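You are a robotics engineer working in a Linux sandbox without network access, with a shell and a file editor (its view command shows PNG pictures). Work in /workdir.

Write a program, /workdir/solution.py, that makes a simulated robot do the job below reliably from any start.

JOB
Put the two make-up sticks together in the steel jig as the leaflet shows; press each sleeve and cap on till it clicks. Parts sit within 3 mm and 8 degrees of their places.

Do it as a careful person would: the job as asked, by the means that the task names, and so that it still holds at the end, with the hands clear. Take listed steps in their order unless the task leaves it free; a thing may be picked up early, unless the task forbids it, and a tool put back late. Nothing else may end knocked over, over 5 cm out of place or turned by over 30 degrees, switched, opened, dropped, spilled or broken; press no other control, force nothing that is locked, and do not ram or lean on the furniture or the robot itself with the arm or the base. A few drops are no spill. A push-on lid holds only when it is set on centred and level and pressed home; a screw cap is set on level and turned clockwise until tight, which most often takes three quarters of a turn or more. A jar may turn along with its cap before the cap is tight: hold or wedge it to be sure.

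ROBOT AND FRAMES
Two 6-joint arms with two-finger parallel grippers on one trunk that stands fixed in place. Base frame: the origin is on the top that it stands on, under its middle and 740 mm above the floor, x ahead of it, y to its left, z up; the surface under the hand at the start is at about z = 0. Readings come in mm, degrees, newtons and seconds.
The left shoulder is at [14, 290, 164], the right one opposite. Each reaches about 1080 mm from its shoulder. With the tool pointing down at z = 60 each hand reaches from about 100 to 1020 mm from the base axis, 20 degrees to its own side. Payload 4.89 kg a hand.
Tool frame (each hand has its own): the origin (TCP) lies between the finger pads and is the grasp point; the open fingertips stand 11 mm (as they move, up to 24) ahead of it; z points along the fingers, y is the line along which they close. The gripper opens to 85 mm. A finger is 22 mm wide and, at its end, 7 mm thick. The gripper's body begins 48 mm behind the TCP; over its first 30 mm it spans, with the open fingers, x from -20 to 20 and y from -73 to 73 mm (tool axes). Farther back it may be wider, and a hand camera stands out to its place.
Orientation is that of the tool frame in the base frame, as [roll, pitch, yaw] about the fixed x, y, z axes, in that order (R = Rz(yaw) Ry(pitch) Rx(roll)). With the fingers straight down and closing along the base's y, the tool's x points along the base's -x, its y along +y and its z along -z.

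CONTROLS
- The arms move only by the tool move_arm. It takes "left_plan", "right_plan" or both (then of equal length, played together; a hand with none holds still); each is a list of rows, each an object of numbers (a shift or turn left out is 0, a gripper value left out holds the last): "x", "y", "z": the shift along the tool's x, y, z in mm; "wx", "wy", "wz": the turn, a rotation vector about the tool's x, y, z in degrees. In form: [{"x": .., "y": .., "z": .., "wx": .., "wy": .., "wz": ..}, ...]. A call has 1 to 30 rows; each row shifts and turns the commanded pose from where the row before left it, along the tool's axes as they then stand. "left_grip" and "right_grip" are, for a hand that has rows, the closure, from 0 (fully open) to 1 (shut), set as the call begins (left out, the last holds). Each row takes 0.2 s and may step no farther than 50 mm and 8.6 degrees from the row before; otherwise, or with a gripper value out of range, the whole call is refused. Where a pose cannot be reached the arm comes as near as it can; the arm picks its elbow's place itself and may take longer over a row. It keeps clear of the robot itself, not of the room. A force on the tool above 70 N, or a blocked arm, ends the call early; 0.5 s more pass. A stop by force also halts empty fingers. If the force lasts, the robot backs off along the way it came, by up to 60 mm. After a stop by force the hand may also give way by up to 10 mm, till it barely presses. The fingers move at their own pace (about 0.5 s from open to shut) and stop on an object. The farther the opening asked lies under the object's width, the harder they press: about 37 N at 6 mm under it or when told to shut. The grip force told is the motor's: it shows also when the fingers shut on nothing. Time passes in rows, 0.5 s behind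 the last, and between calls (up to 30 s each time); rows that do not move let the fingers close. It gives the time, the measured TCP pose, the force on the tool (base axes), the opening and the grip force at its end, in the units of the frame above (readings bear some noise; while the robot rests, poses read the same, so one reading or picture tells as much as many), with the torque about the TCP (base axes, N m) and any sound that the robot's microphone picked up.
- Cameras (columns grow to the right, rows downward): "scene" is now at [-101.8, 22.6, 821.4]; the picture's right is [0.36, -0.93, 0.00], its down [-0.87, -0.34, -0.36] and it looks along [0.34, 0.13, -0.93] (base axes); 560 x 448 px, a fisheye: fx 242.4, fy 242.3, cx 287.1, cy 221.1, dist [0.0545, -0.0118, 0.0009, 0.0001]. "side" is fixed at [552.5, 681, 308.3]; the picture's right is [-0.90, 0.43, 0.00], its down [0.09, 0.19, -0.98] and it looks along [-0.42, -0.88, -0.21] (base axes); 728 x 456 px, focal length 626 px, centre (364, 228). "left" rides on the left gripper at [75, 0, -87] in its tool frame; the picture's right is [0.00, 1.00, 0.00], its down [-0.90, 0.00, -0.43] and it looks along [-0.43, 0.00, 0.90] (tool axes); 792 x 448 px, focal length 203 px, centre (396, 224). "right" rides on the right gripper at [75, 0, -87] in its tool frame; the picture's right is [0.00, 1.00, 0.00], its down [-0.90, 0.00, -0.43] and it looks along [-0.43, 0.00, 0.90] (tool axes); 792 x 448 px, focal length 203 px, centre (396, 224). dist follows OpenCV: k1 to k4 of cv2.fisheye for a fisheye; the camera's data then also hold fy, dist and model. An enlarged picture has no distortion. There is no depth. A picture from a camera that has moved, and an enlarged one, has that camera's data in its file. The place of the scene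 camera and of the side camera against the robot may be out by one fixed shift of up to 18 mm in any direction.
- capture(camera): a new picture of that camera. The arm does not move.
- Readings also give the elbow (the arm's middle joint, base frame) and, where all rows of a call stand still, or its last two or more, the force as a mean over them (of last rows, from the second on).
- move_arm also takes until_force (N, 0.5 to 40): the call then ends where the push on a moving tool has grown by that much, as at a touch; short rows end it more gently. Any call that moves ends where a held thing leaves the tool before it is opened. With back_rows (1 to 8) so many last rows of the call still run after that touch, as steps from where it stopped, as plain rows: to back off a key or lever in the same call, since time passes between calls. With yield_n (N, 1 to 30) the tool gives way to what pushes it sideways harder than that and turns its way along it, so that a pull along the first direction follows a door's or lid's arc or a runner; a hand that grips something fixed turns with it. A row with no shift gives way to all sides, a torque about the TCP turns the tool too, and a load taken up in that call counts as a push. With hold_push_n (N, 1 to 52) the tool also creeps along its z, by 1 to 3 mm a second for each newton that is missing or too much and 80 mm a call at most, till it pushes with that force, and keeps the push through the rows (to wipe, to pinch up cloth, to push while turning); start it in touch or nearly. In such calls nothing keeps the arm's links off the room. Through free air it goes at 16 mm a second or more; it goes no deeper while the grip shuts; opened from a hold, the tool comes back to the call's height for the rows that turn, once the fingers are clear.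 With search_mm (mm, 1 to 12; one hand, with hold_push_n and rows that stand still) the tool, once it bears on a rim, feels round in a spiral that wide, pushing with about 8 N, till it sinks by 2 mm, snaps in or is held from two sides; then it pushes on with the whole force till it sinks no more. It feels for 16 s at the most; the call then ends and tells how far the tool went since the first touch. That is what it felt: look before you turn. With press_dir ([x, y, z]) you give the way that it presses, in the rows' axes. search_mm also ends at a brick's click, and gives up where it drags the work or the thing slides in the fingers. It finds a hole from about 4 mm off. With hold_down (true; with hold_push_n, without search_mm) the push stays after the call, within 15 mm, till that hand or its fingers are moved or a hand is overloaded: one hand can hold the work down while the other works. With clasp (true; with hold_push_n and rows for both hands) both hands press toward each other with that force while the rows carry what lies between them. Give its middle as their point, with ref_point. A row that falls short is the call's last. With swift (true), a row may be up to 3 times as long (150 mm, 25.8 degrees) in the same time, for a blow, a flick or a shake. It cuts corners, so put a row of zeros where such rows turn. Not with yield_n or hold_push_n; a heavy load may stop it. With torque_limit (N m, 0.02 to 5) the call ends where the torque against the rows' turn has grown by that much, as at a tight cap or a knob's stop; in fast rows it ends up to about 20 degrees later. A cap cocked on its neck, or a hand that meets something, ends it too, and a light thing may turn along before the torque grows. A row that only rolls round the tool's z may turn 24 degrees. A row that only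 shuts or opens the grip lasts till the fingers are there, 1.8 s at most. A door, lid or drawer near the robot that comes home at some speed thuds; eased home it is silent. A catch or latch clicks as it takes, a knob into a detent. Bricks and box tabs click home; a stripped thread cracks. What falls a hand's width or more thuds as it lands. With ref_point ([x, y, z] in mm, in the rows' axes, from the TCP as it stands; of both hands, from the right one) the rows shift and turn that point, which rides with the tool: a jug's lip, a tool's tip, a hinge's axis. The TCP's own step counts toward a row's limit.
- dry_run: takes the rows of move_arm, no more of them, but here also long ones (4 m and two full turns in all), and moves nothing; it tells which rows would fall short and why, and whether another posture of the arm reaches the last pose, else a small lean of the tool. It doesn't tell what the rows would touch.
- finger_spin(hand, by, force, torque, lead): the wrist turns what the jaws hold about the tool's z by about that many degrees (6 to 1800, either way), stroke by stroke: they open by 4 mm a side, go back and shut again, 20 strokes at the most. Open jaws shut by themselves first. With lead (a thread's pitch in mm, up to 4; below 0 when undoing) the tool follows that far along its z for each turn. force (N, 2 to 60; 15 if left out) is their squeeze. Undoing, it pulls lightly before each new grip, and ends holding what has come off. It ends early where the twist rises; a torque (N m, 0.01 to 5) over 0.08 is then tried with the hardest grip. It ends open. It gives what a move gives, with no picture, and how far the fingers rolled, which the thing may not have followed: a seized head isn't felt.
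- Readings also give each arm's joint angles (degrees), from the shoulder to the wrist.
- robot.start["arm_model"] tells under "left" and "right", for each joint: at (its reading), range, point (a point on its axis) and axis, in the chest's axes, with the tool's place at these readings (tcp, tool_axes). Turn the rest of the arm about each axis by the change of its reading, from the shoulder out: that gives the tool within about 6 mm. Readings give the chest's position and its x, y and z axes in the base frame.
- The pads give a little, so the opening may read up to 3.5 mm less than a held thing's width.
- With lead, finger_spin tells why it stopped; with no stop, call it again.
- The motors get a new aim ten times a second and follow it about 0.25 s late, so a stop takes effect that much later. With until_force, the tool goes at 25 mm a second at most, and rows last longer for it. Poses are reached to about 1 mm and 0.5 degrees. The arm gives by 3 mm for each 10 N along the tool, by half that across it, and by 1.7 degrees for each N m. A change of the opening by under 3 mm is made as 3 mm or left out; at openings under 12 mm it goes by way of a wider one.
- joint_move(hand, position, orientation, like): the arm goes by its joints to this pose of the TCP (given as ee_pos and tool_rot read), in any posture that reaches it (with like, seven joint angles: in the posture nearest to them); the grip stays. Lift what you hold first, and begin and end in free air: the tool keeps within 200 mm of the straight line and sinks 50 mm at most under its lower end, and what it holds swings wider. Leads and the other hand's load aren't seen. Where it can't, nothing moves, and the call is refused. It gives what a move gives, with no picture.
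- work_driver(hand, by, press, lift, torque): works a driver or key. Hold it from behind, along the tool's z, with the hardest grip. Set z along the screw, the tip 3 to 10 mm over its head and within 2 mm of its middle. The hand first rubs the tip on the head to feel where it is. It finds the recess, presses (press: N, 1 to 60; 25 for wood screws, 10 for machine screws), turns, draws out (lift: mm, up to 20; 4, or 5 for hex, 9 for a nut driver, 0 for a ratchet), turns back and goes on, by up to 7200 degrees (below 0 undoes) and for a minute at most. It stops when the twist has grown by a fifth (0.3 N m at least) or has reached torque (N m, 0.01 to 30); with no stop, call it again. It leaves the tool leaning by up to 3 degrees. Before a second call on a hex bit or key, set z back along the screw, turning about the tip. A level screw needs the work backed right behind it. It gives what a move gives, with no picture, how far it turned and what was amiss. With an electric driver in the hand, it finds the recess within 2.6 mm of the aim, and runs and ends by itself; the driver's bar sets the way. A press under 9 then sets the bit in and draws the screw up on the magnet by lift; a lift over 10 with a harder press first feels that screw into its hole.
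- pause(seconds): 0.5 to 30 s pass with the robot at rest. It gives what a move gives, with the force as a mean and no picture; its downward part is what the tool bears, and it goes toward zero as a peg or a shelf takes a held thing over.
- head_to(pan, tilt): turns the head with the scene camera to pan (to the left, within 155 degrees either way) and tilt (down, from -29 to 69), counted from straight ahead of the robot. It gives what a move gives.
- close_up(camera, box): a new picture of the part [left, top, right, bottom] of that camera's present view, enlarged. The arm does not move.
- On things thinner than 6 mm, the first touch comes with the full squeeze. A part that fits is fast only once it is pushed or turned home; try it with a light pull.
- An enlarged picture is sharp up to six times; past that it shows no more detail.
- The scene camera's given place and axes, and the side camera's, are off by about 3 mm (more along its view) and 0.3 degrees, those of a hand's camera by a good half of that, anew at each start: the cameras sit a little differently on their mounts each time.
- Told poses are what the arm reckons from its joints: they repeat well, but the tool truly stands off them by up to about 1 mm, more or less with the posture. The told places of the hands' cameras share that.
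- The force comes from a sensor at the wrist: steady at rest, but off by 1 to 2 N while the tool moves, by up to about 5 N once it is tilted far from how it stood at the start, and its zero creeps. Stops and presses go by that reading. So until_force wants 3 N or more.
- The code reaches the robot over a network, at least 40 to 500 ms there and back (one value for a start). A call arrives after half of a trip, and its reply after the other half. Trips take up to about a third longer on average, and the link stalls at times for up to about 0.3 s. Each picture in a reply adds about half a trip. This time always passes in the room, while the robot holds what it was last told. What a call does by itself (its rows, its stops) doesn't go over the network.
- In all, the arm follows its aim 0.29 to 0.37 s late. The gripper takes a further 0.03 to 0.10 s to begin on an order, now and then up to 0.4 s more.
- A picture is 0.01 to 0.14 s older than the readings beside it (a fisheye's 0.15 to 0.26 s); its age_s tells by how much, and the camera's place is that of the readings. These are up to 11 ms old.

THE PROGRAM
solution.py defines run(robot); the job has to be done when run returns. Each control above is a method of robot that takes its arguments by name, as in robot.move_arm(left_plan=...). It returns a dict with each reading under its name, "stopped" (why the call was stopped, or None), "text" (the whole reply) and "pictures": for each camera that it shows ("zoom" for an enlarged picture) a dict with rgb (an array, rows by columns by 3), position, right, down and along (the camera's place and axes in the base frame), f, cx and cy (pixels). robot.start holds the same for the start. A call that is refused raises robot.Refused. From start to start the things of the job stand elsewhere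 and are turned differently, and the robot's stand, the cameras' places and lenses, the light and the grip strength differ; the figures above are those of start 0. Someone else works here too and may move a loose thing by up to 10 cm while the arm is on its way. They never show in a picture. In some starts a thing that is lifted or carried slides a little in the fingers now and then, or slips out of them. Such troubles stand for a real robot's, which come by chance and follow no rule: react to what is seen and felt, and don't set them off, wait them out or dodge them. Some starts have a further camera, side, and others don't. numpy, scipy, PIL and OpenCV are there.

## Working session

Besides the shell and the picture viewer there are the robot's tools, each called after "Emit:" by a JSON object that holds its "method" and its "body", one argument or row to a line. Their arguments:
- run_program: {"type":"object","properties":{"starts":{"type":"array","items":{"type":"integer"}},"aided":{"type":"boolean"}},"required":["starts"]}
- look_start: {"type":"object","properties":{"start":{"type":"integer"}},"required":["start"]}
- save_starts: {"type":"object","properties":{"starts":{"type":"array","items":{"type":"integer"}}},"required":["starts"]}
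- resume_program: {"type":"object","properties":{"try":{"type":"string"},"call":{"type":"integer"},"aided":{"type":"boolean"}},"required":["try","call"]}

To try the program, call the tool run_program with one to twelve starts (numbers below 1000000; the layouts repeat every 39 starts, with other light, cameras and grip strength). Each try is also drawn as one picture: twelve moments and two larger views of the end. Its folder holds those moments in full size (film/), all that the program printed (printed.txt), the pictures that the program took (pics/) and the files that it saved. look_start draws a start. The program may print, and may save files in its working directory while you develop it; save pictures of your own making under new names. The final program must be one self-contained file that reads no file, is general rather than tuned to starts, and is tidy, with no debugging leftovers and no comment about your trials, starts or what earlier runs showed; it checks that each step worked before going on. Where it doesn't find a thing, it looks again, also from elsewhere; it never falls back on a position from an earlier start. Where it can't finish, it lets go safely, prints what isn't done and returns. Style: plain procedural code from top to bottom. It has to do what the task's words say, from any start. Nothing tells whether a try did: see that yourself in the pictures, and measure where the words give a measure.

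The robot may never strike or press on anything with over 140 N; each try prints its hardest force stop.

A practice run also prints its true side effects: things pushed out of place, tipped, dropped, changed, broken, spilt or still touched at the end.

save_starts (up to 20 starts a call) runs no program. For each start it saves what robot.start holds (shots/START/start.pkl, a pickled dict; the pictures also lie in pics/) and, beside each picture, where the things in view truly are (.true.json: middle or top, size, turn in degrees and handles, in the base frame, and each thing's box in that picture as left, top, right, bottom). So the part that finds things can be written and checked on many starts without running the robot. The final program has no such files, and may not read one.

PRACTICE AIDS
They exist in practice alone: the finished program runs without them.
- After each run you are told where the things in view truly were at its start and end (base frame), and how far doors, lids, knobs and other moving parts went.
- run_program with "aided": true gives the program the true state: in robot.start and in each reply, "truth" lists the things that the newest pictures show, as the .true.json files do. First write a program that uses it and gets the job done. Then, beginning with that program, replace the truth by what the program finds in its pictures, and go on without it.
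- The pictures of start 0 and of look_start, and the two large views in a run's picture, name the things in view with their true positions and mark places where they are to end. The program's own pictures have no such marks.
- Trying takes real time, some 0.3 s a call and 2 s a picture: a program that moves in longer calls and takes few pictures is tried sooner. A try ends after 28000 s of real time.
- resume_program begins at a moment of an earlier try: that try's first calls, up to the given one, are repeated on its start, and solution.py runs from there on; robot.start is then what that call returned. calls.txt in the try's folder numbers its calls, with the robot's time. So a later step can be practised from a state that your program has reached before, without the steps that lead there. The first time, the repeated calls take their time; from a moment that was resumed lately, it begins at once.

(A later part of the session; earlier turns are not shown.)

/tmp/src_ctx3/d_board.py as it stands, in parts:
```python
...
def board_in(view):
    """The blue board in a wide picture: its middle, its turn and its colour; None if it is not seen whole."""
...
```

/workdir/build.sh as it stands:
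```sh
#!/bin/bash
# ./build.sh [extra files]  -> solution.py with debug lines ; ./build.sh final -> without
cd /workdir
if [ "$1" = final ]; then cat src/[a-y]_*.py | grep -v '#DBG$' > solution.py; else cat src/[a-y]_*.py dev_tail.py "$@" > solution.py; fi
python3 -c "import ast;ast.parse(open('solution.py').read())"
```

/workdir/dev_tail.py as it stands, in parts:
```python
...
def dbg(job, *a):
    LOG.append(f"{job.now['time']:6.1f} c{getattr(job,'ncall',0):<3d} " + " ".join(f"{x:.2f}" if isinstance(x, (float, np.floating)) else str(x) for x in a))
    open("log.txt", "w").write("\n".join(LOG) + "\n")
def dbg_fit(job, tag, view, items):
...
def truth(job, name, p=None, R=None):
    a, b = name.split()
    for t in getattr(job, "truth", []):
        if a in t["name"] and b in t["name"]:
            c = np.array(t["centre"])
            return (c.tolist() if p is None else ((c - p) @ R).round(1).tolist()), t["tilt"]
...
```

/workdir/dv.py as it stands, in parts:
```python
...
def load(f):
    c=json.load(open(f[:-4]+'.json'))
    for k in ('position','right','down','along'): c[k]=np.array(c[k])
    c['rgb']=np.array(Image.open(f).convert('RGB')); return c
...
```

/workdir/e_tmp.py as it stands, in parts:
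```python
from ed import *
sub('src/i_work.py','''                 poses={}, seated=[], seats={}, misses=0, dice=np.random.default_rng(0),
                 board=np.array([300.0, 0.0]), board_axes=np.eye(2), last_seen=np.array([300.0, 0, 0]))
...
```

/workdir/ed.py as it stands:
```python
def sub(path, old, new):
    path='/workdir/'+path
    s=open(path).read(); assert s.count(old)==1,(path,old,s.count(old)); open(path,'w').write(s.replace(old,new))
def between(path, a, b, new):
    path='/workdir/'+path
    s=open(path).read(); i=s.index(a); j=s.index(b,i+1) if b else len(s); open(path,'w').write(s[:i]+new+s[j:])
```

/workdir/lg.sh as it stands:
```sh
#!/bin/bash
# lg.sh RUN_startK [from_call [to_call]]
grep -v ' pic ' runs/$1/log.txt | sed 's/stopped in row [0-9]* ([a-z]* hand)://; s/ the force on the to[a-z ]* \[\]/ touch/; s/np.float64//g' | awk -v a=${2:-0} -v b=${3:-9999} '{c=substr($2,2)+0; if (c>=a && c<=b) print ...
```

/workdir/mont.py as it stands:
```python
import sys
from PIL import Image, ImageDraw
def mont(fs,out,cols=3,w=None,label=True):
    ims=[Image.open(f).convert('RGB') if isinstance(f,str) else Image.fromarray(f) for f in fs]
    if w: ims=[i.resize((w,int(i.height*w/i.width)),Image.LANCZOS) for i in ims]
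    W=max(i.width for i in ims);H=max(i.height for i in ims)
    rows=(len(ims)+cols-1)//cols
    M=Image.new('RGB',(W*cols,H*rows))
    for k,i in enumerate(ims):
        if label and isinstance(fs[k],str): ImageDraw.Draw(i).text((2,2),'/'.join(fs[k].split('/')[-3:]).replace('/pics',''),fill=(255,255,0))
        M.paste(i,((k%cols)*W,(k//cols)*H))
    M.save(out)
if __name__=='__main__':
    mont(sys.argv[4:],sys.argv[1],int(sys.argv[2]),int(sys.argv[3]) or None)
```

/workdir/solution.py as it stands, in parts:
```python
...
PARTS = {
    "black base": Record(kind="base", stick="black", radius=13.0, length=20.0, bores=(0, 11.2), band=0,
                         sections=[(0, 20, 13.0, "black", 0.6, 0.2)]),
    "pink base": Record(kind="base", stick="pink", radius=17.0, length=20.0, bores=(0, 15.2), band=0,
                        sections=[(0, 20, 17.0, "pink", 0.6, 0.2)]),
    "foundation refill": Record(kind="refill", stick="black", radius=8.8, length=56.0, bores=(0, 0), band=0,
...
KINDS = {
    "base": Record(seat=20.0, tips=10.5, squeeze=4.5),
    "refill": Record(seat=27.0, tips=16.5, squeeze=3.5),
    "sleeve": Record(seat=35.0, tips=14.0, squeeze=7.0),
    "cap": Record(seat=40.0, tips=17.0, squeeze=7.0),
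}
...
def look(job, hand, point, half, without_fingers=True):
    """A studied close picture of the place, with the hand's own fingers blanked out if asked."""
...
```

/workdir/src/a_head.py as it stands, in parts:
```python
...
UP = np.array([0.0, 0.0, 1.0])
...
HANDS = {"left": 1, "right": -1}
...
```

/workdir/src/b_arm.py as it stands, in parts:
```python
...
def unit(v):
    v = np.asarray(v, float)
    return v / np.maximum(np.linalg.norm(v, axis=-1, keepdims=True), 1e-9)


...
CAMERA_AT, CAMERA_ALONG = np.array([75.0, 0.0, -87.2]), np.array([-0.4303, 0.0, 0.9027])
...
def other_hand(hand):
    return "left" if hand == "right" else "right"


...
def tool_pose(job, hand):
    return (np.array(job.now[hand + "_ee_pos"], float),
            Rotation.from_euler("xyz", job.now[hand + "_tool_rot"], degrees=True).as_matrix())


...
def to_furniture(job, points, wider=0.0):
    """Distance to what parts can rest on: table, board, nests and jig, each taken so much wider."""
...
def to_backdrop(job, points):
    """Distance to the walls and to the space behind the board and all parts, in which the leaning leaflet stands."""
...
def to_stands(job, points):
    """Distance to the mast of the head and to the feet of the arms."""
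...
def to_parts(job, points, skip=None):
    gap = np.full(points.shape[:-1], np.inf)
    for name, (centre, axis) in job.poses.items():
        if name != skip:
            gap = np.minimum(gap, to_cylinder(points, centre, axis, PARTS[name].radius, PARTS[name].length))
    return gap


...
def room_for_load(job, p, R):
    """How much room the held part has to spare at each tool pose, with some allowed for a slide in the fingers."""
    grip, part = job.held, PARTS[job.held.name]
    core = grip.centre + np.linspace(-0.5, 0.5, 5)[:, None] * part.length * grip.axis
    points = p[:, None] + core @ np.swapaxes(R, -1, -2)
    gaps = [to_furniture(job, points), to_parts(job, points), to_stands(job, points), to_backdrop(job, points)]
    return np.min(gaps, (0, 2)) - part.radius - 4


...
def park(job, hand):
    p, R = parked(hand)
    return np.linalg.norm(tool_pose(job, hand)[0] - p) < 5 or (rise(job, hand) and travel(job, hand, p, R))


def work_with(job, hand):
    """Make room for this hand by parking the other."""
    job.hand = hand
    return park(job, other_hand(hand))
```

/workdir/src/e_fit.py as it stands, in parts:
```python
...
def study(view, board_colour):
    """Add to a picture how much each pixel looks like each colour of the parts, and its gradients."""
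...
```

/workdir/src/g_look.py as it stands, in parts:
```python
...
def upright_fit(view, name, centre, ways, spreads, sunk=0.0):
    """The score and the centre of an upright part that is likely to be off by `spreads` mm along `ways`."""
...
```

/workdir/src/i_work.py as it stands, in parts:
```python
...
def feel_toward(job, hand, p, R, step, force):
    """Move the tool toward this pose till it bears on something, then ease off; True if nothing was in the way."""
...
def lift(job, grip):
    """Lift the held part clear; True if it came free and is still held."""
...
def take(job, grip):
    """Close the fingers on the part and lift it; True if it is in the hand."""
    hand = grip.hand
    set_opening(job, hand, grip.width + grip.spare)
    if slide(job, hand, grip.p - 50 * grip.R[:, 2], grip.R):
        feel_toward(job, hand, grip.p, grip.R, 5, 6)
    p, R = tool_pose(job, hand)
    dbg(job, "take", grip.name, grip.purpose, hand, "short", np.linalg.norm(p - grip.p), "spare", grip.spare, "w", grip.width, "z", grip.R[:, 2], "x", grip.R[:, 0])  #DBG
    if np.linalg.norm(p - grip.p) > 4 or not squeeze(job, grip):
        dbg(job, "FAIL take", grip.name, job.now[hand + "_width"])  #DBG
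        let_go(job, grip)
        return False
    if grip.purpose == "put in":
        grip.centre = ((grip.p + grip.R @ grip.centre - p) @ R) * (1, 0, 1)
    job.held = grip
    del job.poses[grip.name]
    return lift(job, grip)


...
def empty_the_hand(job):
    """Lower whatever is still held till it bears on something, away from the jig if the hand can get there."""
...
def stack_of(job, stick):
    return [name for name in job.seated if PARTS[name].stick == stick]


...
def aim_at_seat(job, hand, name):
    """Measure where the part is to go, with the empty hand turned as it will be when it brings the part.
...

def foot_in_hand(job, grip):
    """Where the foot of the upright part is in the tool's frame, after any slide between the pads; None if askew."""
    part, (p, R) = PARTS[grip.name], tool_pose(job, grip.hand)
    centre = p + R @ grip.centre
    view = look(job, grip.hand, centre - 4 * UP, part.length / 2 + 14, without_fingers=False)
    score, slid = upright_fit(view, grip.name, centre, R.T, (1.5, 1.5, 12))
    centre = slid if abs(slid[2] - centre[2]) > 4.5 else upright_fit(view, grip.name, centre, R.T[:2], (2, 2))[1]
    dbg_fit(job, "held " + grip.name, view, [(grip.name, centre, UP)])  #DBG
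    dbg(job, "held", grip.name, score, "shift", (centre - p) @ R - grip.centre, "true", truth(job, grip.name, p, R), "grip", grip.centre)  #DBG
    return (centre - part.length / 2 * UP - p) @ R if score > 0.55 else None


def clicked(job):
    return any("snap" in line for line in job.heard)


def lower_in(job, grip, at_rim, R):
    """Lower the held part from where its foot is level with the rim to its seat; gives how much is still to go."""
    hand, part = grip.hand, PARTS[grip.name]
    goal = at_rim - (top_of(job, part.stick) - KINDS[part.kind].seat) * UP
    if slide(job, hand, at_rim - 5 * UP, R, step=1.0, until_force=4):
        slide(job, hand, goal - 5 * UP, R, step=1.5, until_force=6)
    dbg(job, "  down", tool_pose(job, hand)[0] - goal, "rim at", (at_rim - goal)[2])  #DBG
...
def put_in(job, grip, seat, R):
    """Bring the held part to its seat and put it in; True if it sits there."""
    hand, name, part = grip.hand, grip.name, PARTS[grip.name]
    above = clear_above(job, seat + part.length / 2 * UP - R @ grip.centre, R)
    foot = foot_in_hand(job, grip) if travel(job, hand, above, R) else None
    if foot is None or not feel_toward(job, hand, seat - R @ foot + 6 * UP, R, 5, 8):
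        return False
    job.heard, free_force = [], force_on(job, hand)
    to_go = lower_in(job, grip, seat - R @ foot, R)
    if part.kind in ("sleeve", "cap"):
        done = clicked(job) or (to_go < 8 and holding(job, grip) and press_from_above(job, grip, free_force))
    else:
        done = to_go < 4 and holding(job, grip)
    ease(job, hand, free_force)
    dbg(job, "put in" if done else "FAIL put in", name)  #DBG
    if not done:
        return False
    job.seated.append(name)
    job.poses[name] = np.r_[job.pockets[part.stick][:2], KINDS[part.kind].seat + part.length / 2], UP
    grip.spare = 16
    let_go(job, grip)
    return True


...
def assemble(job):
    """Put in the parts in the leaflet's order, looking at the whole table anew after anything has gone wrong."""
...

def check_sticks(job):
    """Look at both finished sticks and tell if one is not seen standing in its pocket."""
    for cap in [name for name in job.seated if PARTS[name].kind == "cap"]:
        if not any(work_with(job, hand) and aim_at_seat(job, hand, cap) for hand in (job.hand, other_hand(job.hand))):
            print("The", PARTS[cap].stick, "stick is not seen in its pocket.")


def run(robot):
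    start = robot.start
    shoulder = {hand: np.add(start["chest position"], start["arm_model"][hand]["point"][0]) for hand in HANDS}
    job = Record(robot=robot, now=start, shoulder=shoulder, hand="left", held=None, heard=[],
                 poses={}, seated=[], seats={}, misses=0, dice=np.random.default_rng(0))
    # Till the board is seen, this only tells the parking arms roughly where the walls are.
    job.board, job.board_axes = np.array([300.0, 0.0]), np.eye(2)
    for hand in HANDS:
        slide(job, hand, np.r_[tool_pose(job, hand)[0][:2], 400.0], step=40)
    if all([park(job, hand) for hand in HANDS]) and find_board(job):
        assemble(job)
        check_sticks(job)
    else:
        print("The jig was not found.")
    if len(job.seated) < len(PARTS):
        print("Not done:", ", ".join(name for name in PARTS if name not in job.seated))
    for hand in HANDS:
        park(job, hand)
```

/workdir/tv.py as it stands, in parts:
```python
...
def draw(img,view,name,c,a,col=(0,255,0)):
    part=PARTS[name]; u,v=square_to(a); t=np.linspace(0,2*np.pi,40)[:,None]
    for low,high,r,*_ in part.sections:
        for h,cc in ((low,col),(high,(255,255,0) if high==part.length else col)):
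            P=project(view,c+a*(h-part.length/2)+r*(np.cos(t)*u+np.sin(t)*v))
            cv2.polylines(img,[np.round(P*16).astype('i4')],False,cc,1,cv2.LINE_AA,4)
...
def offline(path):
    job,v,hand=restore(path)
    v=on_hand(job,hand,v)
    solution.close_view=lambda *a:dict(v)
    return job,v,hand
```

```bash
cd /workdir && sed -n 83,121p src/g_look.py && cat dv.py | head -20 && cat dev_tail.py | head -50 && sed -n 1,16p src/h_plan.py && sed -n 119,154p src/h_plan.py
```

```text
def board_from_above(job, hand):
    """The board as this hand sees it from its parking place or, failing that, from nearby; None if it does not."""
    p, R = parked(hand)
    for shift in np.array([(0, 0, 0), (-60, 0, 0), (0, 60, -80), (40, -60, -120)]) * (1, HANDS[hand], 1):
        if travel(job, hand, p + shift, R):
            board = board_in(job.robot.capture(camera=hand)["pictures"][hand])
            job.ncall += 1  #DBG
            if park(job, hand) and board:
                return board
    return None


def find_board(job):
    """Find the board from above with both hands' cameras, then the jig on it from close by."""
    seen = {hand: board_from_above(job, hand) for hand in HANDS}
    if None in seen.values():
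        return False
    turn = np.mean([board[1] for board in seen.values()])
    job.board = np.mean([board[0] for board in seen.values()], 0)
    job.board_axes = np.array([level(turn), level(turn + np.pi / 2)])[:, :2].T
    job.colour = {hand: board[2] for hand, board in seen.items()}
    middle = from_board(job, JIG_ON_BOARD, JIG_TOP)
    for hand, azimuth in itertools.product(hands_nearest(middle), np.radians([180, 90, -90])):
        R = tool_axes(-UP, level(azimuth))
        p = middle + 120 * UP - 50 * R[:, 0]
        if room_at(job, hand, p, R, 85)[0] > 5 and work_with(job, hand) and travel(job, hand, p, R):
            view = look(job, hand, middle, 70)
            both_ways = {"black": 1, "pink": -1}, {"black": -1, "pink": 1}
            fits = [(fit_jig(job, view, sides, 6), sides) for sides in both_ways]
            (score, found, pockets), job.sides = max(fits, key=lambda fit: fit[0][0])
            dbg(job, "jig", [fit[0][0].round(2) for fit in fits], found, found - middle)  #DBG
            if score > 1.5:
                job.board = job.board + (found - middle)[:2]
                job.pockets = {stick: np.r_[pocket[:2], JIG_TOP] for stick, pocket in pockets.items()}
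                job.drift = {hand: np.r_[job.board - board[0], 0] for hand, board in seen.items()}
                return True
    return False


import json, numpy as np, cv2
from PIL import Image
np.set_printoptions(precision=2, suppress=True, linewidth=200)
def load(f):
    c=json.load(open(f[:-4]+'.json'))
    for k in ('position','right','down','along'): c[k]=np.array(c[k])
    c['rgb']=np.array(Image.open(f).convert('RGB')); return c
def bp(c,uv,ax,val):
    uv=np.array(uv,float)
    d=c['along']+(uv[...,:1]-c['cx'])/c['f']*c['right']+(uv[...,1:]-c['cy'])/c['f']*c['down']
    t=(val-c['position'][ax])/d[...,ax]
    return c['position']+t[...,None]*d
def ortho(c,x0,y0,half,z,ppm):
    n=int(2*half*ppm); g=(np.arange(n)+0.5)/ppm-half
    X,Y=np.meshgrid(x0-g,y0-g,indexing='ij')
    d=np.stack([X,Y,np.full_like(X,z)],-1)-c['position']
    w=d@c['along']
    return cv2.remap(c['rgb'],(c['cx']+c['f']*(d@c['right'])/w-0.5).astype('f4'),(c['cy']+c['f']*(d@c['down'])/w-0.5).astype('f4'),cv2.INTER_LINEAR)
def fish_ortho(c,x0,y0,hx,hy,z,ppm):
    gx=(np.arange(int(2*hx*ppm))+0.5)/ppm-hx; gy=(np.arange(int(2*hy*ppm))+0.5)/ppm-hy


np.set_printoptions(precision=2, suppress=True, linewidth=200)
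LOG = []
FLIP = set()
def dbg(job, *a):
    LOG.append(f"{job.now['time']:6.1f} c{getattr(job,'ncall',0):<3d} " + " ".join(f"{x:.2f}" if isinstance(x, (float, np.floating)) else str(x) for x in a))
    open("log.txt", "w").write("\n".join(LOG) + "\n")
def dbg_fit(job, tag, view, items):
    img = view["rgb"].copy()
    for name, c, a in items:
        part = PARTS[name]; u, v = square_to(a); t = np.linspace(0, 2 * np.pi, 40)[:, None]
        for low, high, r, *_ in part.sections:
            for h in (low, high):
                P = project(view, c + a * (h - part.length / 2) + r * (np.cos(t) * u + np.sin(t) * v))
                cv2.polylines(img, [np.round(P * 16).astype('i4')], False, (255, 255, 0) if h == part.length else (0, 255, 0), 1, cv2.LINE_AA, 4)
    dbg_save(job, tag, view, img)
def dbg_curves(job, tag, view, curves):
    img = view["rgb"].copy()
    for P in curves:
        cv2.polylines(img, [np.round(P * 16).astype('i4')], False, (0, 255, 0), 1, cv2.LINE_AA, 4)
    dbg_save(job, tag, view, img)
def dbg_save(job, tag, view, img):
    import pickle
    job.nfit = getattr(job, "nfit", 0) + 1
    name = f"f{job.nfit:03d}_{tag.replace(' ', '_')}"
    cv2.putText(img, name, (4, 20), 0, 0.7, (255, 255, 0), 2)
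    cv2.imwrite(name + ".jpg", img[..., ::-1], [1, 88])
    state = {k: getattr(job, k, None) for k in ("poses", "seated", "board", "board_axes", "shoulder", "colour", "pockets", "held", "hand", "truth", "sides", "drift", "ncall")}
    state["now"] = {k: v for k, v in job.now.items() if k not in ("pictures", "truth")}
    pickle.dump((state, {k: view[k] for k in ("position", "right", "down", "along", "f", "cx", "cy")}), open(name + ".pkl", "wb"))
    dbg(job, "pic", name)
def truth(job, name, p=None, R=None):
    a, b = name.split()
    for t in getattr(job, "truth", []):
        if a in t["name"] and b in t["name"]:
            c = np.array(t["centre"])
            return (c.tolist() if p is None else ((c - p) @ R).round(1).tolist()), t["tilt"]
def dbg_call(job):
    job.ncall = getattr(job, "ncall", 0) + 1
    if job.now["stopped"] or "heard" in job.now["text"]: dbg(job, "  !", str(job.now["stopped"])[:58], [l for l in job.now["text"].splitlines() if l.startswith("heard")])
    if job.held and "held thing" in str(job.now["stopped"]):
        p, R = tool_pose(job, job.hand); dbg(job, "  dropped", job.held.name, "at", p + R @ job.held.centre, R @ job.held.axis)
def tilt_of(axis):
    return float(np.degrees(np.arccos(np.clip(axis[2], -1, 1))))


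# ---------------------------------------------------------------- choosing a grip

STAND_OFF = 75.0


def fitting(job, grip, p, R):
    """The room for tool poses at which the fingers are to be both shut on the part and open around it."""
    room = room_at(job, grip.hand, p, R, grip.width + grip.spare, grip.name)
    fits = room > 0
    if fits.any():
        room[fits] = np.minimum(room[fits], room_at(job, grip.hand, p[fits], R[fits], grip.width, grip.name))
    return room


def grips_for(job, name):
    """Ways to take a loose part, the best first: to put it in, else to stand it up, else to lay it down elsewhere."""
    part, (centre, axis) = PARTS[name], job.poses[name]
    axes = [axis, -axis] if part.kind == "sleeve" else [axis]
    standing = stands_free(job, name)
    ways = [("put in" if standing else "stand", [0]), ("stand", [30, 45, 60, 70]),
            ("lay", [60, 75, 90, 105, 120, 135, 150]), ("lay", "ends")]
    if job.misses % 3 == 2:
        ways = ways[:1] + ways[:0:-1]
    for purpose, leans in ways:
        options = []
        for hand, axis in itertools.product(HANDS, axes):
            if leans == "ends":
                width, (p, R, merit) = part.length, grips_by_the_ends(name, centre, axis)
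            else:
                width, (p, R, merit) = 2 * part.radius, grips_along(name, centre, axis, leans)
            q = joints_for(job, hand, p, R)[0]
            merit = merit + HANDS[hand] * centre[1] / 150 + 1.5 * (hand == job.hand) + np.minimum(leeway(q), 25) / 6
            merit += job.dice.normal(0, 0.1 + job.misses, len(p))
            merit -= 1.5 * np.abs(q[:, 5] - present_joints(job, hand)[5]) / np.pi
            centres, held_axes = ((centre - p)[:, None] @ R)[:, 0], axis @ R
            for spare in (16, 9):
                grip = Record(name=name, purpose=purpose, hand=hand, width=width, spare=spare, standing=standing)
                room = np.where(can_rest(grip, centres, held_axes), fitting(job, grip, p, R), 0)
                options += [(merit[i] + min(room[i], 8) + spare / 4,
                             Record(**vars(grip), p=p[i], R=R[i], centre=centres[i], axis=held_axes[i]))
                            for i in np.flatnonzero(room > 0)]
        offered = []
        for _, grip in sorted(options, key=lambda option: -option[0])[:300]:
            if len(offered) < 10 and not any(other.hand == grip.hand and np.trace(other.R.T @ grip.R) > 2.9
                                             for other in offered) and clear_way(job, grip, grip.p, grip.R):
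                offered.append(grip)
                if purpose == "put in" or rest_for(job, grip):
                    yield grip
```

```bash
cd /workdir && cat > t21.py <<'E'
from tv import *
d='runs/025_start1047/pics/'
col={h:board_in(dv.load(glob.glob(d+f'00[1-9]_{h}.png')[0]))[2] for h in HANDS}
ims=[]
for k in (395,398):
    v=dv.load(d+f'{k}_zoom.png')
    y=v['right']; z=unit(CAMERA_ALONG[2]*v['along']+(-0.4303)*v['down']); x=np.cross(y,z); R=np.stack([x,y,z],1)
    p=v['position']-R@CAMERA_AT
    print(p,z)
    view=study(v,col['right'])
    img=v['rgb'].copy()
    for dz,c in ((0,(255,0,0)),(24,(0,255,0))):
        centre=p+R@np.array([0,0,16.4+dz])
        s,cc=upright_fit(view,'black cap',centre,R.T,(1.5,1.5,12))
        print(k,dz,round(s,2),(cc-p)@R-(0,0,16.4),'foot z',cc[2]-25)
        draw(img,view,'black cap',cc,UP,c)
    ims.append(img)
mont(ims,'/tmp/m1.png',2)
E
python3 t21.py
```

```text
Traceback (most recent call last):
  File "/workdir/t21.py", line 3, in <module>
    col={h:board_in(dv.load(glob.glob(d+f'00[1-9]_{h}.png')[0]))[2] for h in HANDS}
                            ~~~~~~~~~~~~~~~~~~~~~~~~~~~~~~~^^^
IndexError: list index out of range
```

View /tmp/m1.png

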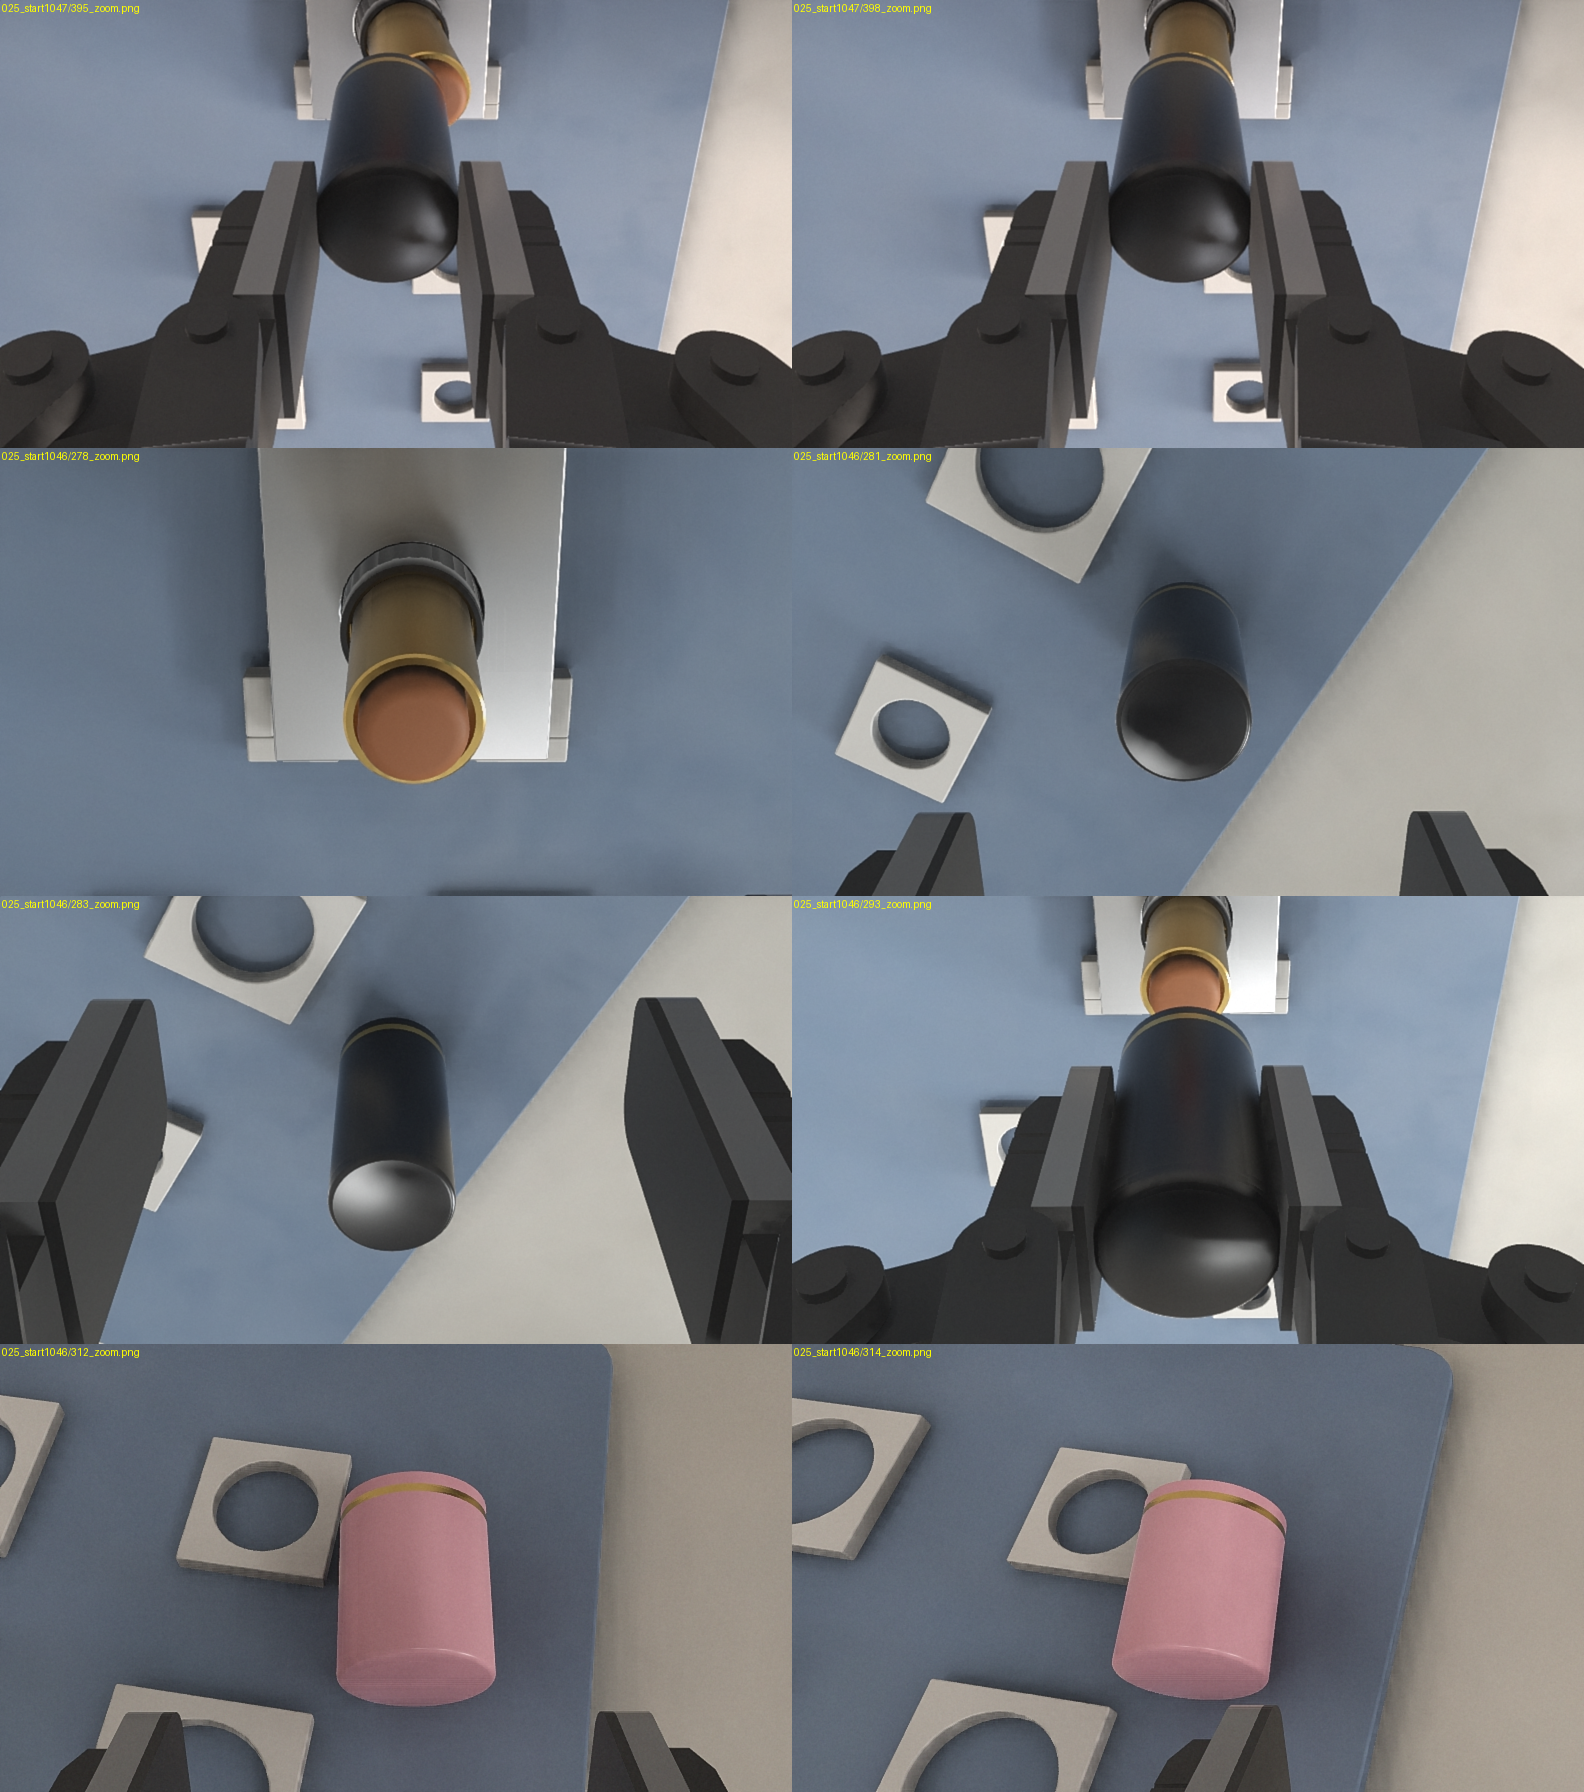

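```bash
cd /workdir && ls runs/025_start1047/pics | grep -v zoom | tr '\n' ' '; sed -i "s/glob.glob(d+f'00\[1-9\]_{h}.png')\[0\]/sorted(glob.glob(d+f'0*_{h}.png'))[-1]/" t21.py && python3 t21.py
```

```text
000_left.json 000_left.png 000_right.json 000_right.png 000_scene.json 000_scene.png 000_side.json 000_side.png 007_left.json 007_left.png 010_right.json 010_right.png [237.74 -25.03 154.26] [ 0.  0. -1.]
395 0 0.44 [0.46 1.81 6.14] foot z 106.71988164052308
395 24 1.19 [ 0.75 -1.78 27.77] foot z 85.091733690132
[237.66 -24.86 153.92] [ 0.  0. -1.]
398 0 0.45 [0.37 1.81 6.19] foot z 106.32864433455643
398 24 1.22 [ 0.72 -1.76 27.84] foot z 84.68692481267156
```

```bash
cd /workdir && cp -r src old/src_final_v1 && python3 - <<'E'
from ed import *
sub('src/b_arm.py','''    points = p[:, None] + core @ np.swapaxes(R, -1, -2)
    gaps = [to_furniture(job, points), to_parts(job, points), to_stands(job, points), to_backdrop(job, points)]
''','''    points, farther = (p[:, None] + np.r_[core, core + (0, 0, sag)] @ np.swapaxes(R, -1, -2)
                       for sag in (grip.sag, grip.sag + 12))
    gaps = [to_furniture(job, points), to_parts(job, farther), to_stands(job, points), to_backdrop(job, points)]
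''')
sub('src/i_work.py','''    job.held = grip
    del job.poses''','''    job.held, grip.sag = grip, 0.0
    del job.poses''')
between('src/i_work.py','def foot_in_hand','def clicked','''def foot_in_hand(job, grip):
    """Where the foot of the upright part is in the tool's frame, after any slide between the pads; None if askew.

    Notes how far the part has sagged; one that is not made out is taken to hang as low as it can.
    """
    part, (p, R) = PARTS[grip.name], tool_pose(job, grip.hand)
    gripped = p + R @ grip.centre
    view = look(job, grip.hand, gripped - 4 * UP, part.length / 2 + 14, without_fingers=False)
    near, far = (upright_fit(view, grip.name, gripped - sag * UP, R.T, (1.5, 1.5, 12)) for sag in (0, 24))
    score, centre = far if far[0] > near[0] + 0.25 else near
    if abs(centre[2] - gripped[2]) < 4.5:
        centre = upright_fit(view, grip.name, gripped, R.T[:2], (2, 2))[1]
    dbg_fit(job, "held " + grip.name, view, [(grip.name, centre, UP)])  #DBG
    dbg(job, "held", grip.name, score, "shift", (centre - p) @ R - grip.centre, "true", truth(job, grip.name, p, R), "grip", grip.centre, "near/far", near[0], far[0])  #DBG
    if score < 0.55:
        grip.sag = part.length - KINDS[part.kind].tips
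        return None
    grip.sag = max(gripped[2] - centre[2], 0.0)
    return (centre - part.length / 2 * UP - p) @ R


''')
sub('src/i_work.py','''    if foot is None or not feel_toward(job, hand, seat - R @ foot + 6 * UP, R, 5, 8):
        return False
''','''    if foot is None or (grip.sag > 10 and not lift(job, grip)):
        return False
    if not feel_toward(job, hand, seat - R @ foot + 6 * UP, R, 5, 8):
        return False
''')
between('src/i_work.py','def check_sticks','def run(','''def check_sticks(job):
    """Look at both sticks and tell if one is not seen standing in its pocket."""
    for top in [name for stick in job.pockets for name in stack_of(job, stick)[-1:]]:
        if not any(work_with(job, hand) and aim_at_seat(job, hand, top) for hand in (job.hand, other_hand(job.hand))):
            print("The", PARTS[top].stick, "stick is not seen in its pocket.")


''')
E
./build.sh && grep -n "room_for_load\|\.sag" solution.py | cut -c1-140
cat > t22.py <<'E'
from tv import *
import multiprocessing as mp
def one(f):
    job,v,hand=offline(f)
    st,_=pickle.load(open(f,'rb')); g=st['held']
    if g is None or not hasattr(g,'centre'): return None
    L=[]
    solution.dbg=lambda job,*a:L.append(a)
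    solution.dbg_fit=lambda *a:None
    foot=solution.foot_in_hand(job,g)
    a=L[-1]
    return f[5:],g.name,round(a[-2],2),round(a[-1],2),round(g.sag,1),a[6]
fs=sorted(glob.glob('runs/01[89]_*/f*held*.pkl')+glob.glob('runs/02[012]_*/f*held*.pkl'))
with mp.Pool(8) as P: r=[x for x in P.map(one,fs) if x]
print(len(r), 'max far-near',max(x[3]-x[2] for x in r),'min near',min(x[2] for x in r))
for x in r:
    if x[4]>0 or x[3]>x[2]+0.08: print(x)
E
OMP_NUM_THREADS=1 python3 t22.py
```

```text
311:def room_for_load(job, p, R):
316:                       for sag in (grip.sag, grip.sag + 12))
433:        if (stays_clear(room_for_load(job, places, turns) if job.held else places[:, 2] - 125)
1241:    room = np.minimum(room_for_load(job, places, R), room_at(job, job.hand, places, [R] * len(places), job.held.width))
1278:    job.held, grip.sag = grip, 0.0
1394:        grip.sag = part.length - KINDS[part.kind].tips
1396:    grip.sag = max(gripped[2] - centre[2], 0.0)
1455:    if foot is None or (grip.sag > 10 and not lift(job, grip)):
201 max far-near 0.09000000000000008 min near 0.86
('022_start25/f028_held_slim_sleeve.pkl', 'slim sleeve', np.float64(1.17), np.float64(1.26), np.float64(0.0), ([-1.8, -0.1, 16.8], 180))
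```

```bash
cd /workdir && python3 - <<'E'
from tv import *
d='runs/025_start1047/pics/'
col={h:board_in(dv.load(sorted(glob.glob(d+f'0*_{h}.png'))[-1]))[2].tolist() for h in HANDS}
cam={h:{k:json.load(open(d+f'000_{h}.json'))[k] for k in('f','cx','cy')} for h in HANDS}
open('dev_resume.py','w').write(f'''

def run(robot):
    cam = {cam}
    start = dict(pictures={{h: dict(cam[h], rgb=np.zeros((448, 792, 3), np.uint8)) for h in HANDS}})
    proxy = Record(start=start, Refused=robot.Refused, **{{k: getattr(robot, k) for k in ("move_arm", "close_up", "capture", "dry_run")}})
    job = Record(robot=proxy, now=robot.start, shoulder={{h: np.array([60., 420 * s, 164]) for h, s in HANDS.items()}}, hand="right", held=None, heard=[],
                 poses={{}}, seated=[], seats={{}}, misses=0, dice=np.random.default_rng(0), ncall=0)
    job.colour = {{h: np.array(c) for h, c in {col}.items()}}
    job.board, job.board_axes, job.sides = np.array([266.0, -55.0]), np.eye(2), {{"black": 1, "pink": -1}}
    job.drift = {{h: np.zeros(3) for h in HANDS}}
    job.pockets = {{"black": np.array([236.0, -22, 28]), "pink": np.array([236.0, -88, 28])}}
    for name in list(PARTS)[:6]:
        part = PARTS[name]
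        job.seated.append(name)
        job.poses[name] = np.r_[job.pockets[part.stick][:2], KINDS[part.kind].seat + part.length / 2], UP
    job.poses["pink cap"] = np.array([306.0, -368, 17]), np.array([1.0, 0, 0])
    p, R = tool_pose(job, "right")
    grip = job.held = Record(name="black cap", purpose="put in", hand="right", width=26.0, spare=16, standing=True, centre=np.array([0, 0, 16.4]), axis=np.array([0, 0, -1.0]), sag=0.0)
    seat = np.r_[p[:2], 83.0]
    foot = foot_in_hand(job, grip)
    if not put_in(job, grip, seat, R):
        empty_the_hand(job)
    assemble(job)
    check_sticks(job)
    print("seated", job.seated)
    for hand in HANDS:
        park(job, hand)
''')
E
./build.sh dev_resume.py; python3 -c "
import pickle,numpy as np
s=pickle.load(open('shots/33/start.pkl','rb'));print({h:np.add(s['chest position'],s['arm_model'][h]['point'][0]) for h in('left','right')})"
```

```text
{'left': array([ 59.8, 420. , 163.9]), 'right': array([  59.8, -420. ,  163.9])}
```

Emit:
{"method": "resume_program", "body": {
  "try": "025_start1047",
  "call": 347,
  "aided": true
}}

```text
start 1047: the program ran to its end; ended at 1200 s after 291 calls; force stops 0; side effects: none; picture: runs/026_start1047/film.png
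truly, at the start (base frame, mm): black twist base middle [387.0, -133.0, 18.0], turned 150.0 degrees; foundation refill middle [176.0, 216.0, 36.0], turned 117.0 degrees; pink twist base middle [162.0, -198.0, 18.0], turned 28.0 degrees; blush refill middle [381.0, -308.0, 32.0], turned 155.0 degrees; slim gold sleeve middle [159.0, 47.0, 19.0], turned -166.0 degrees; black stick cap middle [322.0, -142.0, 21.0], turned -167.0 degrees; wide gold sleeve middle [331.0, 24.0, 26.0], turned 41.0 degrees; pink stick cap middle [306.0, -368.0, 17.0], turned -89.0 degrees; stick leaflet middle [533.0, -52.0, 133.0], turned -90.0 degrees
truly, at the end (base frame, mm): black twist base middle [236.0, -22.0, 30.0], turned -135.0 degrees; foundation refill middle [236.0, -22.0, 55.0], turned -165.0 degrees; pink twist base middle [235.0, -88.0, 30.0], turned 26.0 degrees; blush refill middle [235.0, -88.0, 51.0], turned -48.0 degrees; slim gold sleeve middle [236.0, -22.0, 57.0], turned 142.0 degrees; black stick cap middle [381.0, 596.0, -184.0], turned 67.0 degrees; wide gold sleeve middle [235.0, -88.0, 53.0], turned -94.0 degrees; pink stick cap middle [306.0, -368.0, 17.0], turned -89.0 degrees
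The black cap was not found.
seated ['black base', 'pink base', 'foundation refill', 'blush refill', 'slim sleeve', 'wide sleeve']
```

```bash
cd /workdir && W=220 ./lg.sh 026_start1047 0 30 | head -40; P=runs/026_start1047; python3 mont.py /tmp/m1.png 3 520 $(ls $P/f*.jpg | head -6)
```

```text
 703.1 c1   held black cap -0.43 shift [-0.34  0.3  -0.  ] true ([141.3, 216.9, 489.4], 0) grip [ 0.   0.  16.4] near/far -0.43 -0.31
 703.1 c1   carry black cap 33 rows; low end z [558, 510, 463, 415, 367, 320, 272, 225, 177, 130, 98]
 711.9 c4   held black cap -0.28 shift [0.04 0.91 0.  ] true ([141.8, 213.1, 31.5], 0) grip [ 0.   0.  16.4] near/far -0.28 -0.38
 720.5 c8   survey {'black cap': ([236.0, -18.0, 47.0], 180), 'pink cap': ([306.0, -366.0, 19.0], 95)}
 720.5 c8   FAIL no grip black cap (array([236.44, -18.46,  46.94]), array([-0., -0., -1.]))
 720.5 c8   RETRY black cap
 720.5 c10  survey {'black cap': ([237.0, -20.0, 53.0], 180), 'pink cap': ([306.0, -366.0, 19.0], 95)}
 747.7 c17  close black cap black c 0.69 ([382.0, 236.0, 553.0], 1)
 747.7 c17  FAIL not there black cap
 758.0 c24  close black cap black c 0.65 ([382.0, 236.0, 553.0], 0)
 765.1 c30  close black cap black c 0.61 ([382.0, 236.0, 553.0], 0)
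```

View /tmp/m1.png

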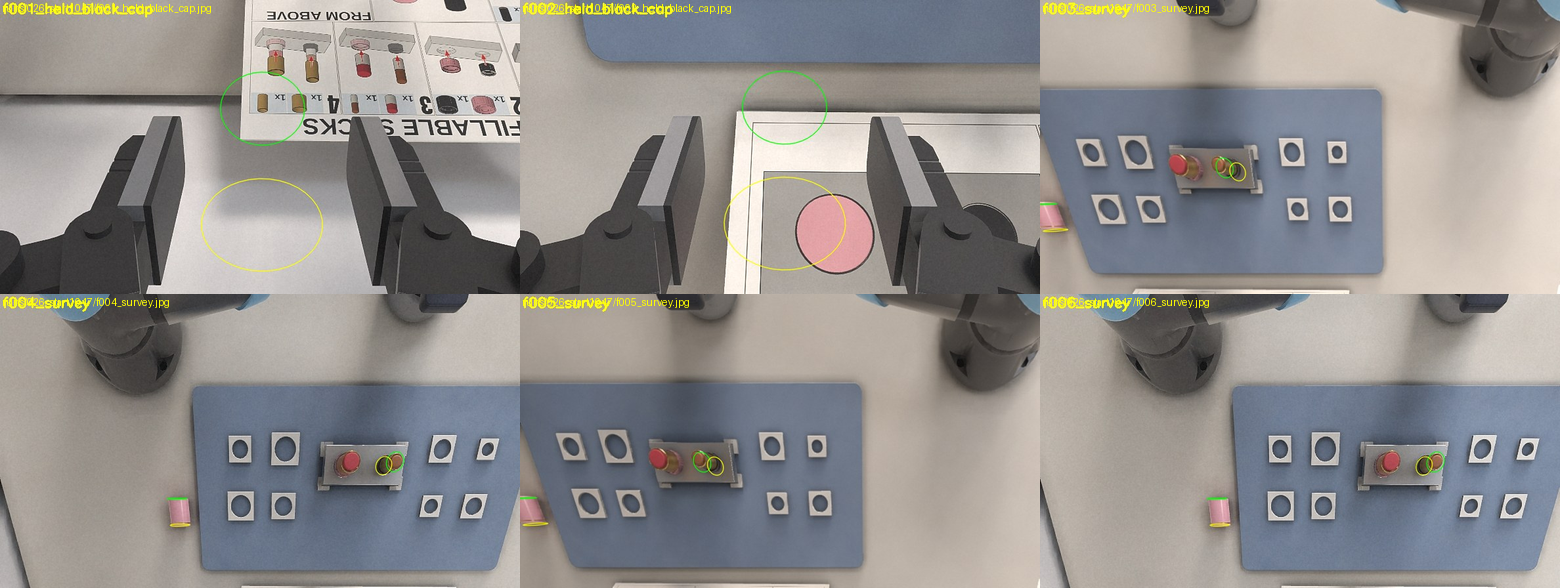

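```bash
cd /workdir && sed -i 's/hand="right"/hand="left"/g; s/tool_pose(job, "right")/tool_pose(job, "left")/' dev_resume.py && ./build.sh dev_resume.py && sed -n 101,126p src/f_find.py && sed -n 122,190p src/g_look.py
```

```text
def overlap(name, pose, other, other_pose):
    """Whether two parts would take up the same place, as seen from above."""
    cores = [centre + np.linspace(-1, 1, 5)[:, None] * axis * max(PARTS[n].length / 2 - 8, 0)
             for n, (centre, axis) in ((name, pose), (other, other_pose))]
    apart = np.linalg.norm((cores[0][:, None] - cores[1])[..., :2], axis=-1).min()
    return apart < 0.7 * (PARTS[name].radius + PARTS[other].radius)


def colour_of(name):
    return PARTS[name].sections[-1][3]


def parts_of_colour(job, views, colour, seen):
    """The poses of the loose parts of this colour that explain these sightings best."""
    names = [name for name in PARTS if colour_of(name) == colour]
    taken = [job.poses[name][0] for name in names if name in job.seated]
    choices = []
    for name in names:
        if name not in job.seated:
            fits = [(name, *resting_fit(job, views, name, sighting)) for sighting in seen]
            job.dbg += [(f[1], f[0], f[2:]) for f in fits]  #DBG
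            choices.append([None] + [fit for fit in fits if fit[1] > LEAST_SCORE
                                     and all(np.linalg.norm(fit[2] - centre) > 16 for centre in taken)])
    sets = [[fit for fit in choice if fit] for choice in itertools.product(*choices)]
    sets = [s for s in sets if len(s) < 2 or not overlap(s[0][0], s[0][2:], s[1][0], s[1][2:])]
    return {fit[0]: fit[2:] for fit in max(sets, key=lambda s: sum(fit[1] - LEAST_SCORE for fit in s))}
def survey(job):
    """Find all loose parts anew from above."""
    views = []
    for hand in [hand for hand in HANDS if park(job, hand)]:
        view = table_view(job, hand)
        views.append(study(dict(view, position=view["position"] + job.drift[hand]), job.colour[hand]))
    job.poses = {name: job.poses[name] for name in job.seated}
    job.dbg = []  #DBG
    for colour in sorted({colour_of(name) for name in PARTS if name not in job.seated}):
        found = parts_of_colour(job, views, colour, sightings(job, views, colour))
        job.poses.update({name: settled(job, views[0], name, *pose) for name, pose in found.items()})
    for view in views: dbg_fit(job, "survey", view, [(n, *p) for n, p in job.poses.items() if n not in job.seated])  #DBG
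    dbg(job, "survey", {n: (p[0].round().tolist(), round(tilt_of(p[1]))) for n, p in job.poses.items() if n not in job.seated})  #DBG


def look_twice(job, hand, place, axis, half):
    """Close pictures of a place from where the hand is and from a step aside, aslant to the axis if it can."""
    p, R = tool_pose(job, hand)
    views = [look(job, hand, place, half)]
    steps = 70 * level(np.radians([0, 90, 120, 150, 180, 210, 240, 270])) @ R.T
    slant = np.degrees(np.arccos(np.abs(unit(views[0]["position"] + steps - place) @ axis)))
    for step in steps[np.argsort(np.abs(slant - 42))]:
        places = p + np.linspace(0.25, 1, 4)[:, None] * step
        if step[2] > -25 and room_at(job, hand, places, [R] * 4, job.now[hand + "_width"]).min() > 4:
            if slide(job, hand, p + step, R):
                views.append(look(job, hand, place, half))
            slide(job, hand, p, R)
            break
    return views


def look_for(job, hand, name, place, axis, half):
    """Measure a loose part from close by; False if it is not within `half` mm of the place."""
    views = look_twice(job, hand, place, axis, half)
    seen = [(view, pixel, spot) for view, pixel, spot in sightings(job, views, colour_of(name))
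            if np.linalg.norm(pixel - project(view, place)) < half * pixels_per_mm(view, place)]
    job.dbg = []  #DBG
    found = parts_of_colour(job, views, colour_of(name), seen)
    for k, view in enumerate(views): dbg_fit(job, "ab"[k] + " " + name, view, [(n, *p) for n, p in found.items()])  #DBG
    dbg(job, "close", name, *[f"{n[:7]} {max(s for s, m, _ in job.dbg if m == n):.2f}" for n in {f[1] for f in job.dbg}], *([found[name][0].round(1), round(tilt_of(found[name][1]))] if name in found else []), truth(job, name))  #DBG
    job.poses.pop(name, None)
    for other, (centre, axis) in found.items():
        if PARTS[other].kind == "base": dbg(job, "  opens", [opens_toward(view, PARTS[other], centre, axis).round(1) for view in views], axis, truth(job, other))  #DBG
        if PARTS[other].kind == "base" and sum(opens_toward(view, PARTS[other], centre, axis) for view in views) < 0:
            axis = -axis
        axis = -axis if other in FLIP else axis  #DBG
        centre, axis = settled(job, views[0], other, centre, axis)
        if axis[2] == 1:
            centre = upright_fit(views[0], other, centre, np.eye(3)[:2], (2, 2))[1]
        job.poses[other] = centre, axis
    return name in found


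def search(job, name, last_seen):
    """Look for a part from close by: where it was last, at the jig, then all over the table. True if it is found."""
    grid = [from_board(job, (x, y), 20.0)
            for x in range(110, -int(job.board[0]) - 80, -150) for y in range(-480, 481, 160)]
    grid.sort(key=lambda place: np.linalg.norm(place - last_seen))
    for place in [last_seen * (1, 1, 0) + 20 * UP, from_board(job, JIG_ON_BOARD, 45.0)] + grid:
        for hand, azimuth in itertools.product(hands_nearest(place), np.radians([180, 120, -120, 60, -60, 0])):
            R = tool_axes(-UP, level(azimuth))
            p = place + 170 * UP - 15 * R[:, 0]
            if room_at(job, hand, p, R, 85)[0] > 5 and work_with(job, hand) and rise(job, hand):
                set_opening(job, hand, 85)
                if travel(job, hand, p, R):
                    if look_for(job, hand, name, place, UP, 105):
                        return True
                    break
    return False
```

Emit:
{"method": "resume_program", "body": {
  "try": "025_start1047",
  "call": 347,
  "aided": true
}}

```text
start 1047: the program ran to its end; ended at 918 s after 110 calls; force stops 0; side effects: none; picture: runs/027_start1047/film.png
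truly, at the start (base frame, mm): black twist base middle [387.0, -133.0, 18.0], turned 150.0 degrees; foundation refill middle [176.0, 216.0, 36.0], turned 117.0 degrees; pink twist base middle [162.0, -198.0, 18.0], turned 28.0 degrees; blush refill middle [381.0, -308.0, 32.0], turned 155.0 degrees; slim gold sleeve middle [159.0, 47.0, 19.0], turned -166.0 degrees; black stick cap middle [322.0, -142.0, 21.0], turned -167.0 degrees; wide gold sleeve middle [331.0, 24.0, 26.0], turned 41.0 degrees; pink stick cap middle [306.0, -368.0, 17.0], turned -89.0 degrees; stick leaflet middle [533.0, -52.0, 133.0], turned -90.0 degrees
truly, at the end (base frame, mm): black twist base middle [236.0, -22.0, 30.0], turned -136.0 degrees; foundation refill middle [236.0, -22.0, 55.0], turned -165.0 degrees; pink twist base middle [235.0, -88.0, 30.0], turned 26.0 degrees; blush refill middle [235.0, -88.0, 51.0], turned -48.0 degrees; slim gold sleeve middle [236.0, -22.0, 57.0], turned 141.0 degrees; black stick cap middle [236.0, -22.0, 65.0], turned 27.0 degrees; wide gold sleeve middle [235.0, -88.0, 53.0], turned -94.0 degrees; pink stick cap middle [235.0, -88.0, 61.0], turned -150.0 degrees
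seated ['black base', 'pink base', 'foundation refill', 'blush refill', 'slim sleeve', 'wide sleeve', 'black cap', 'pink cap']
```

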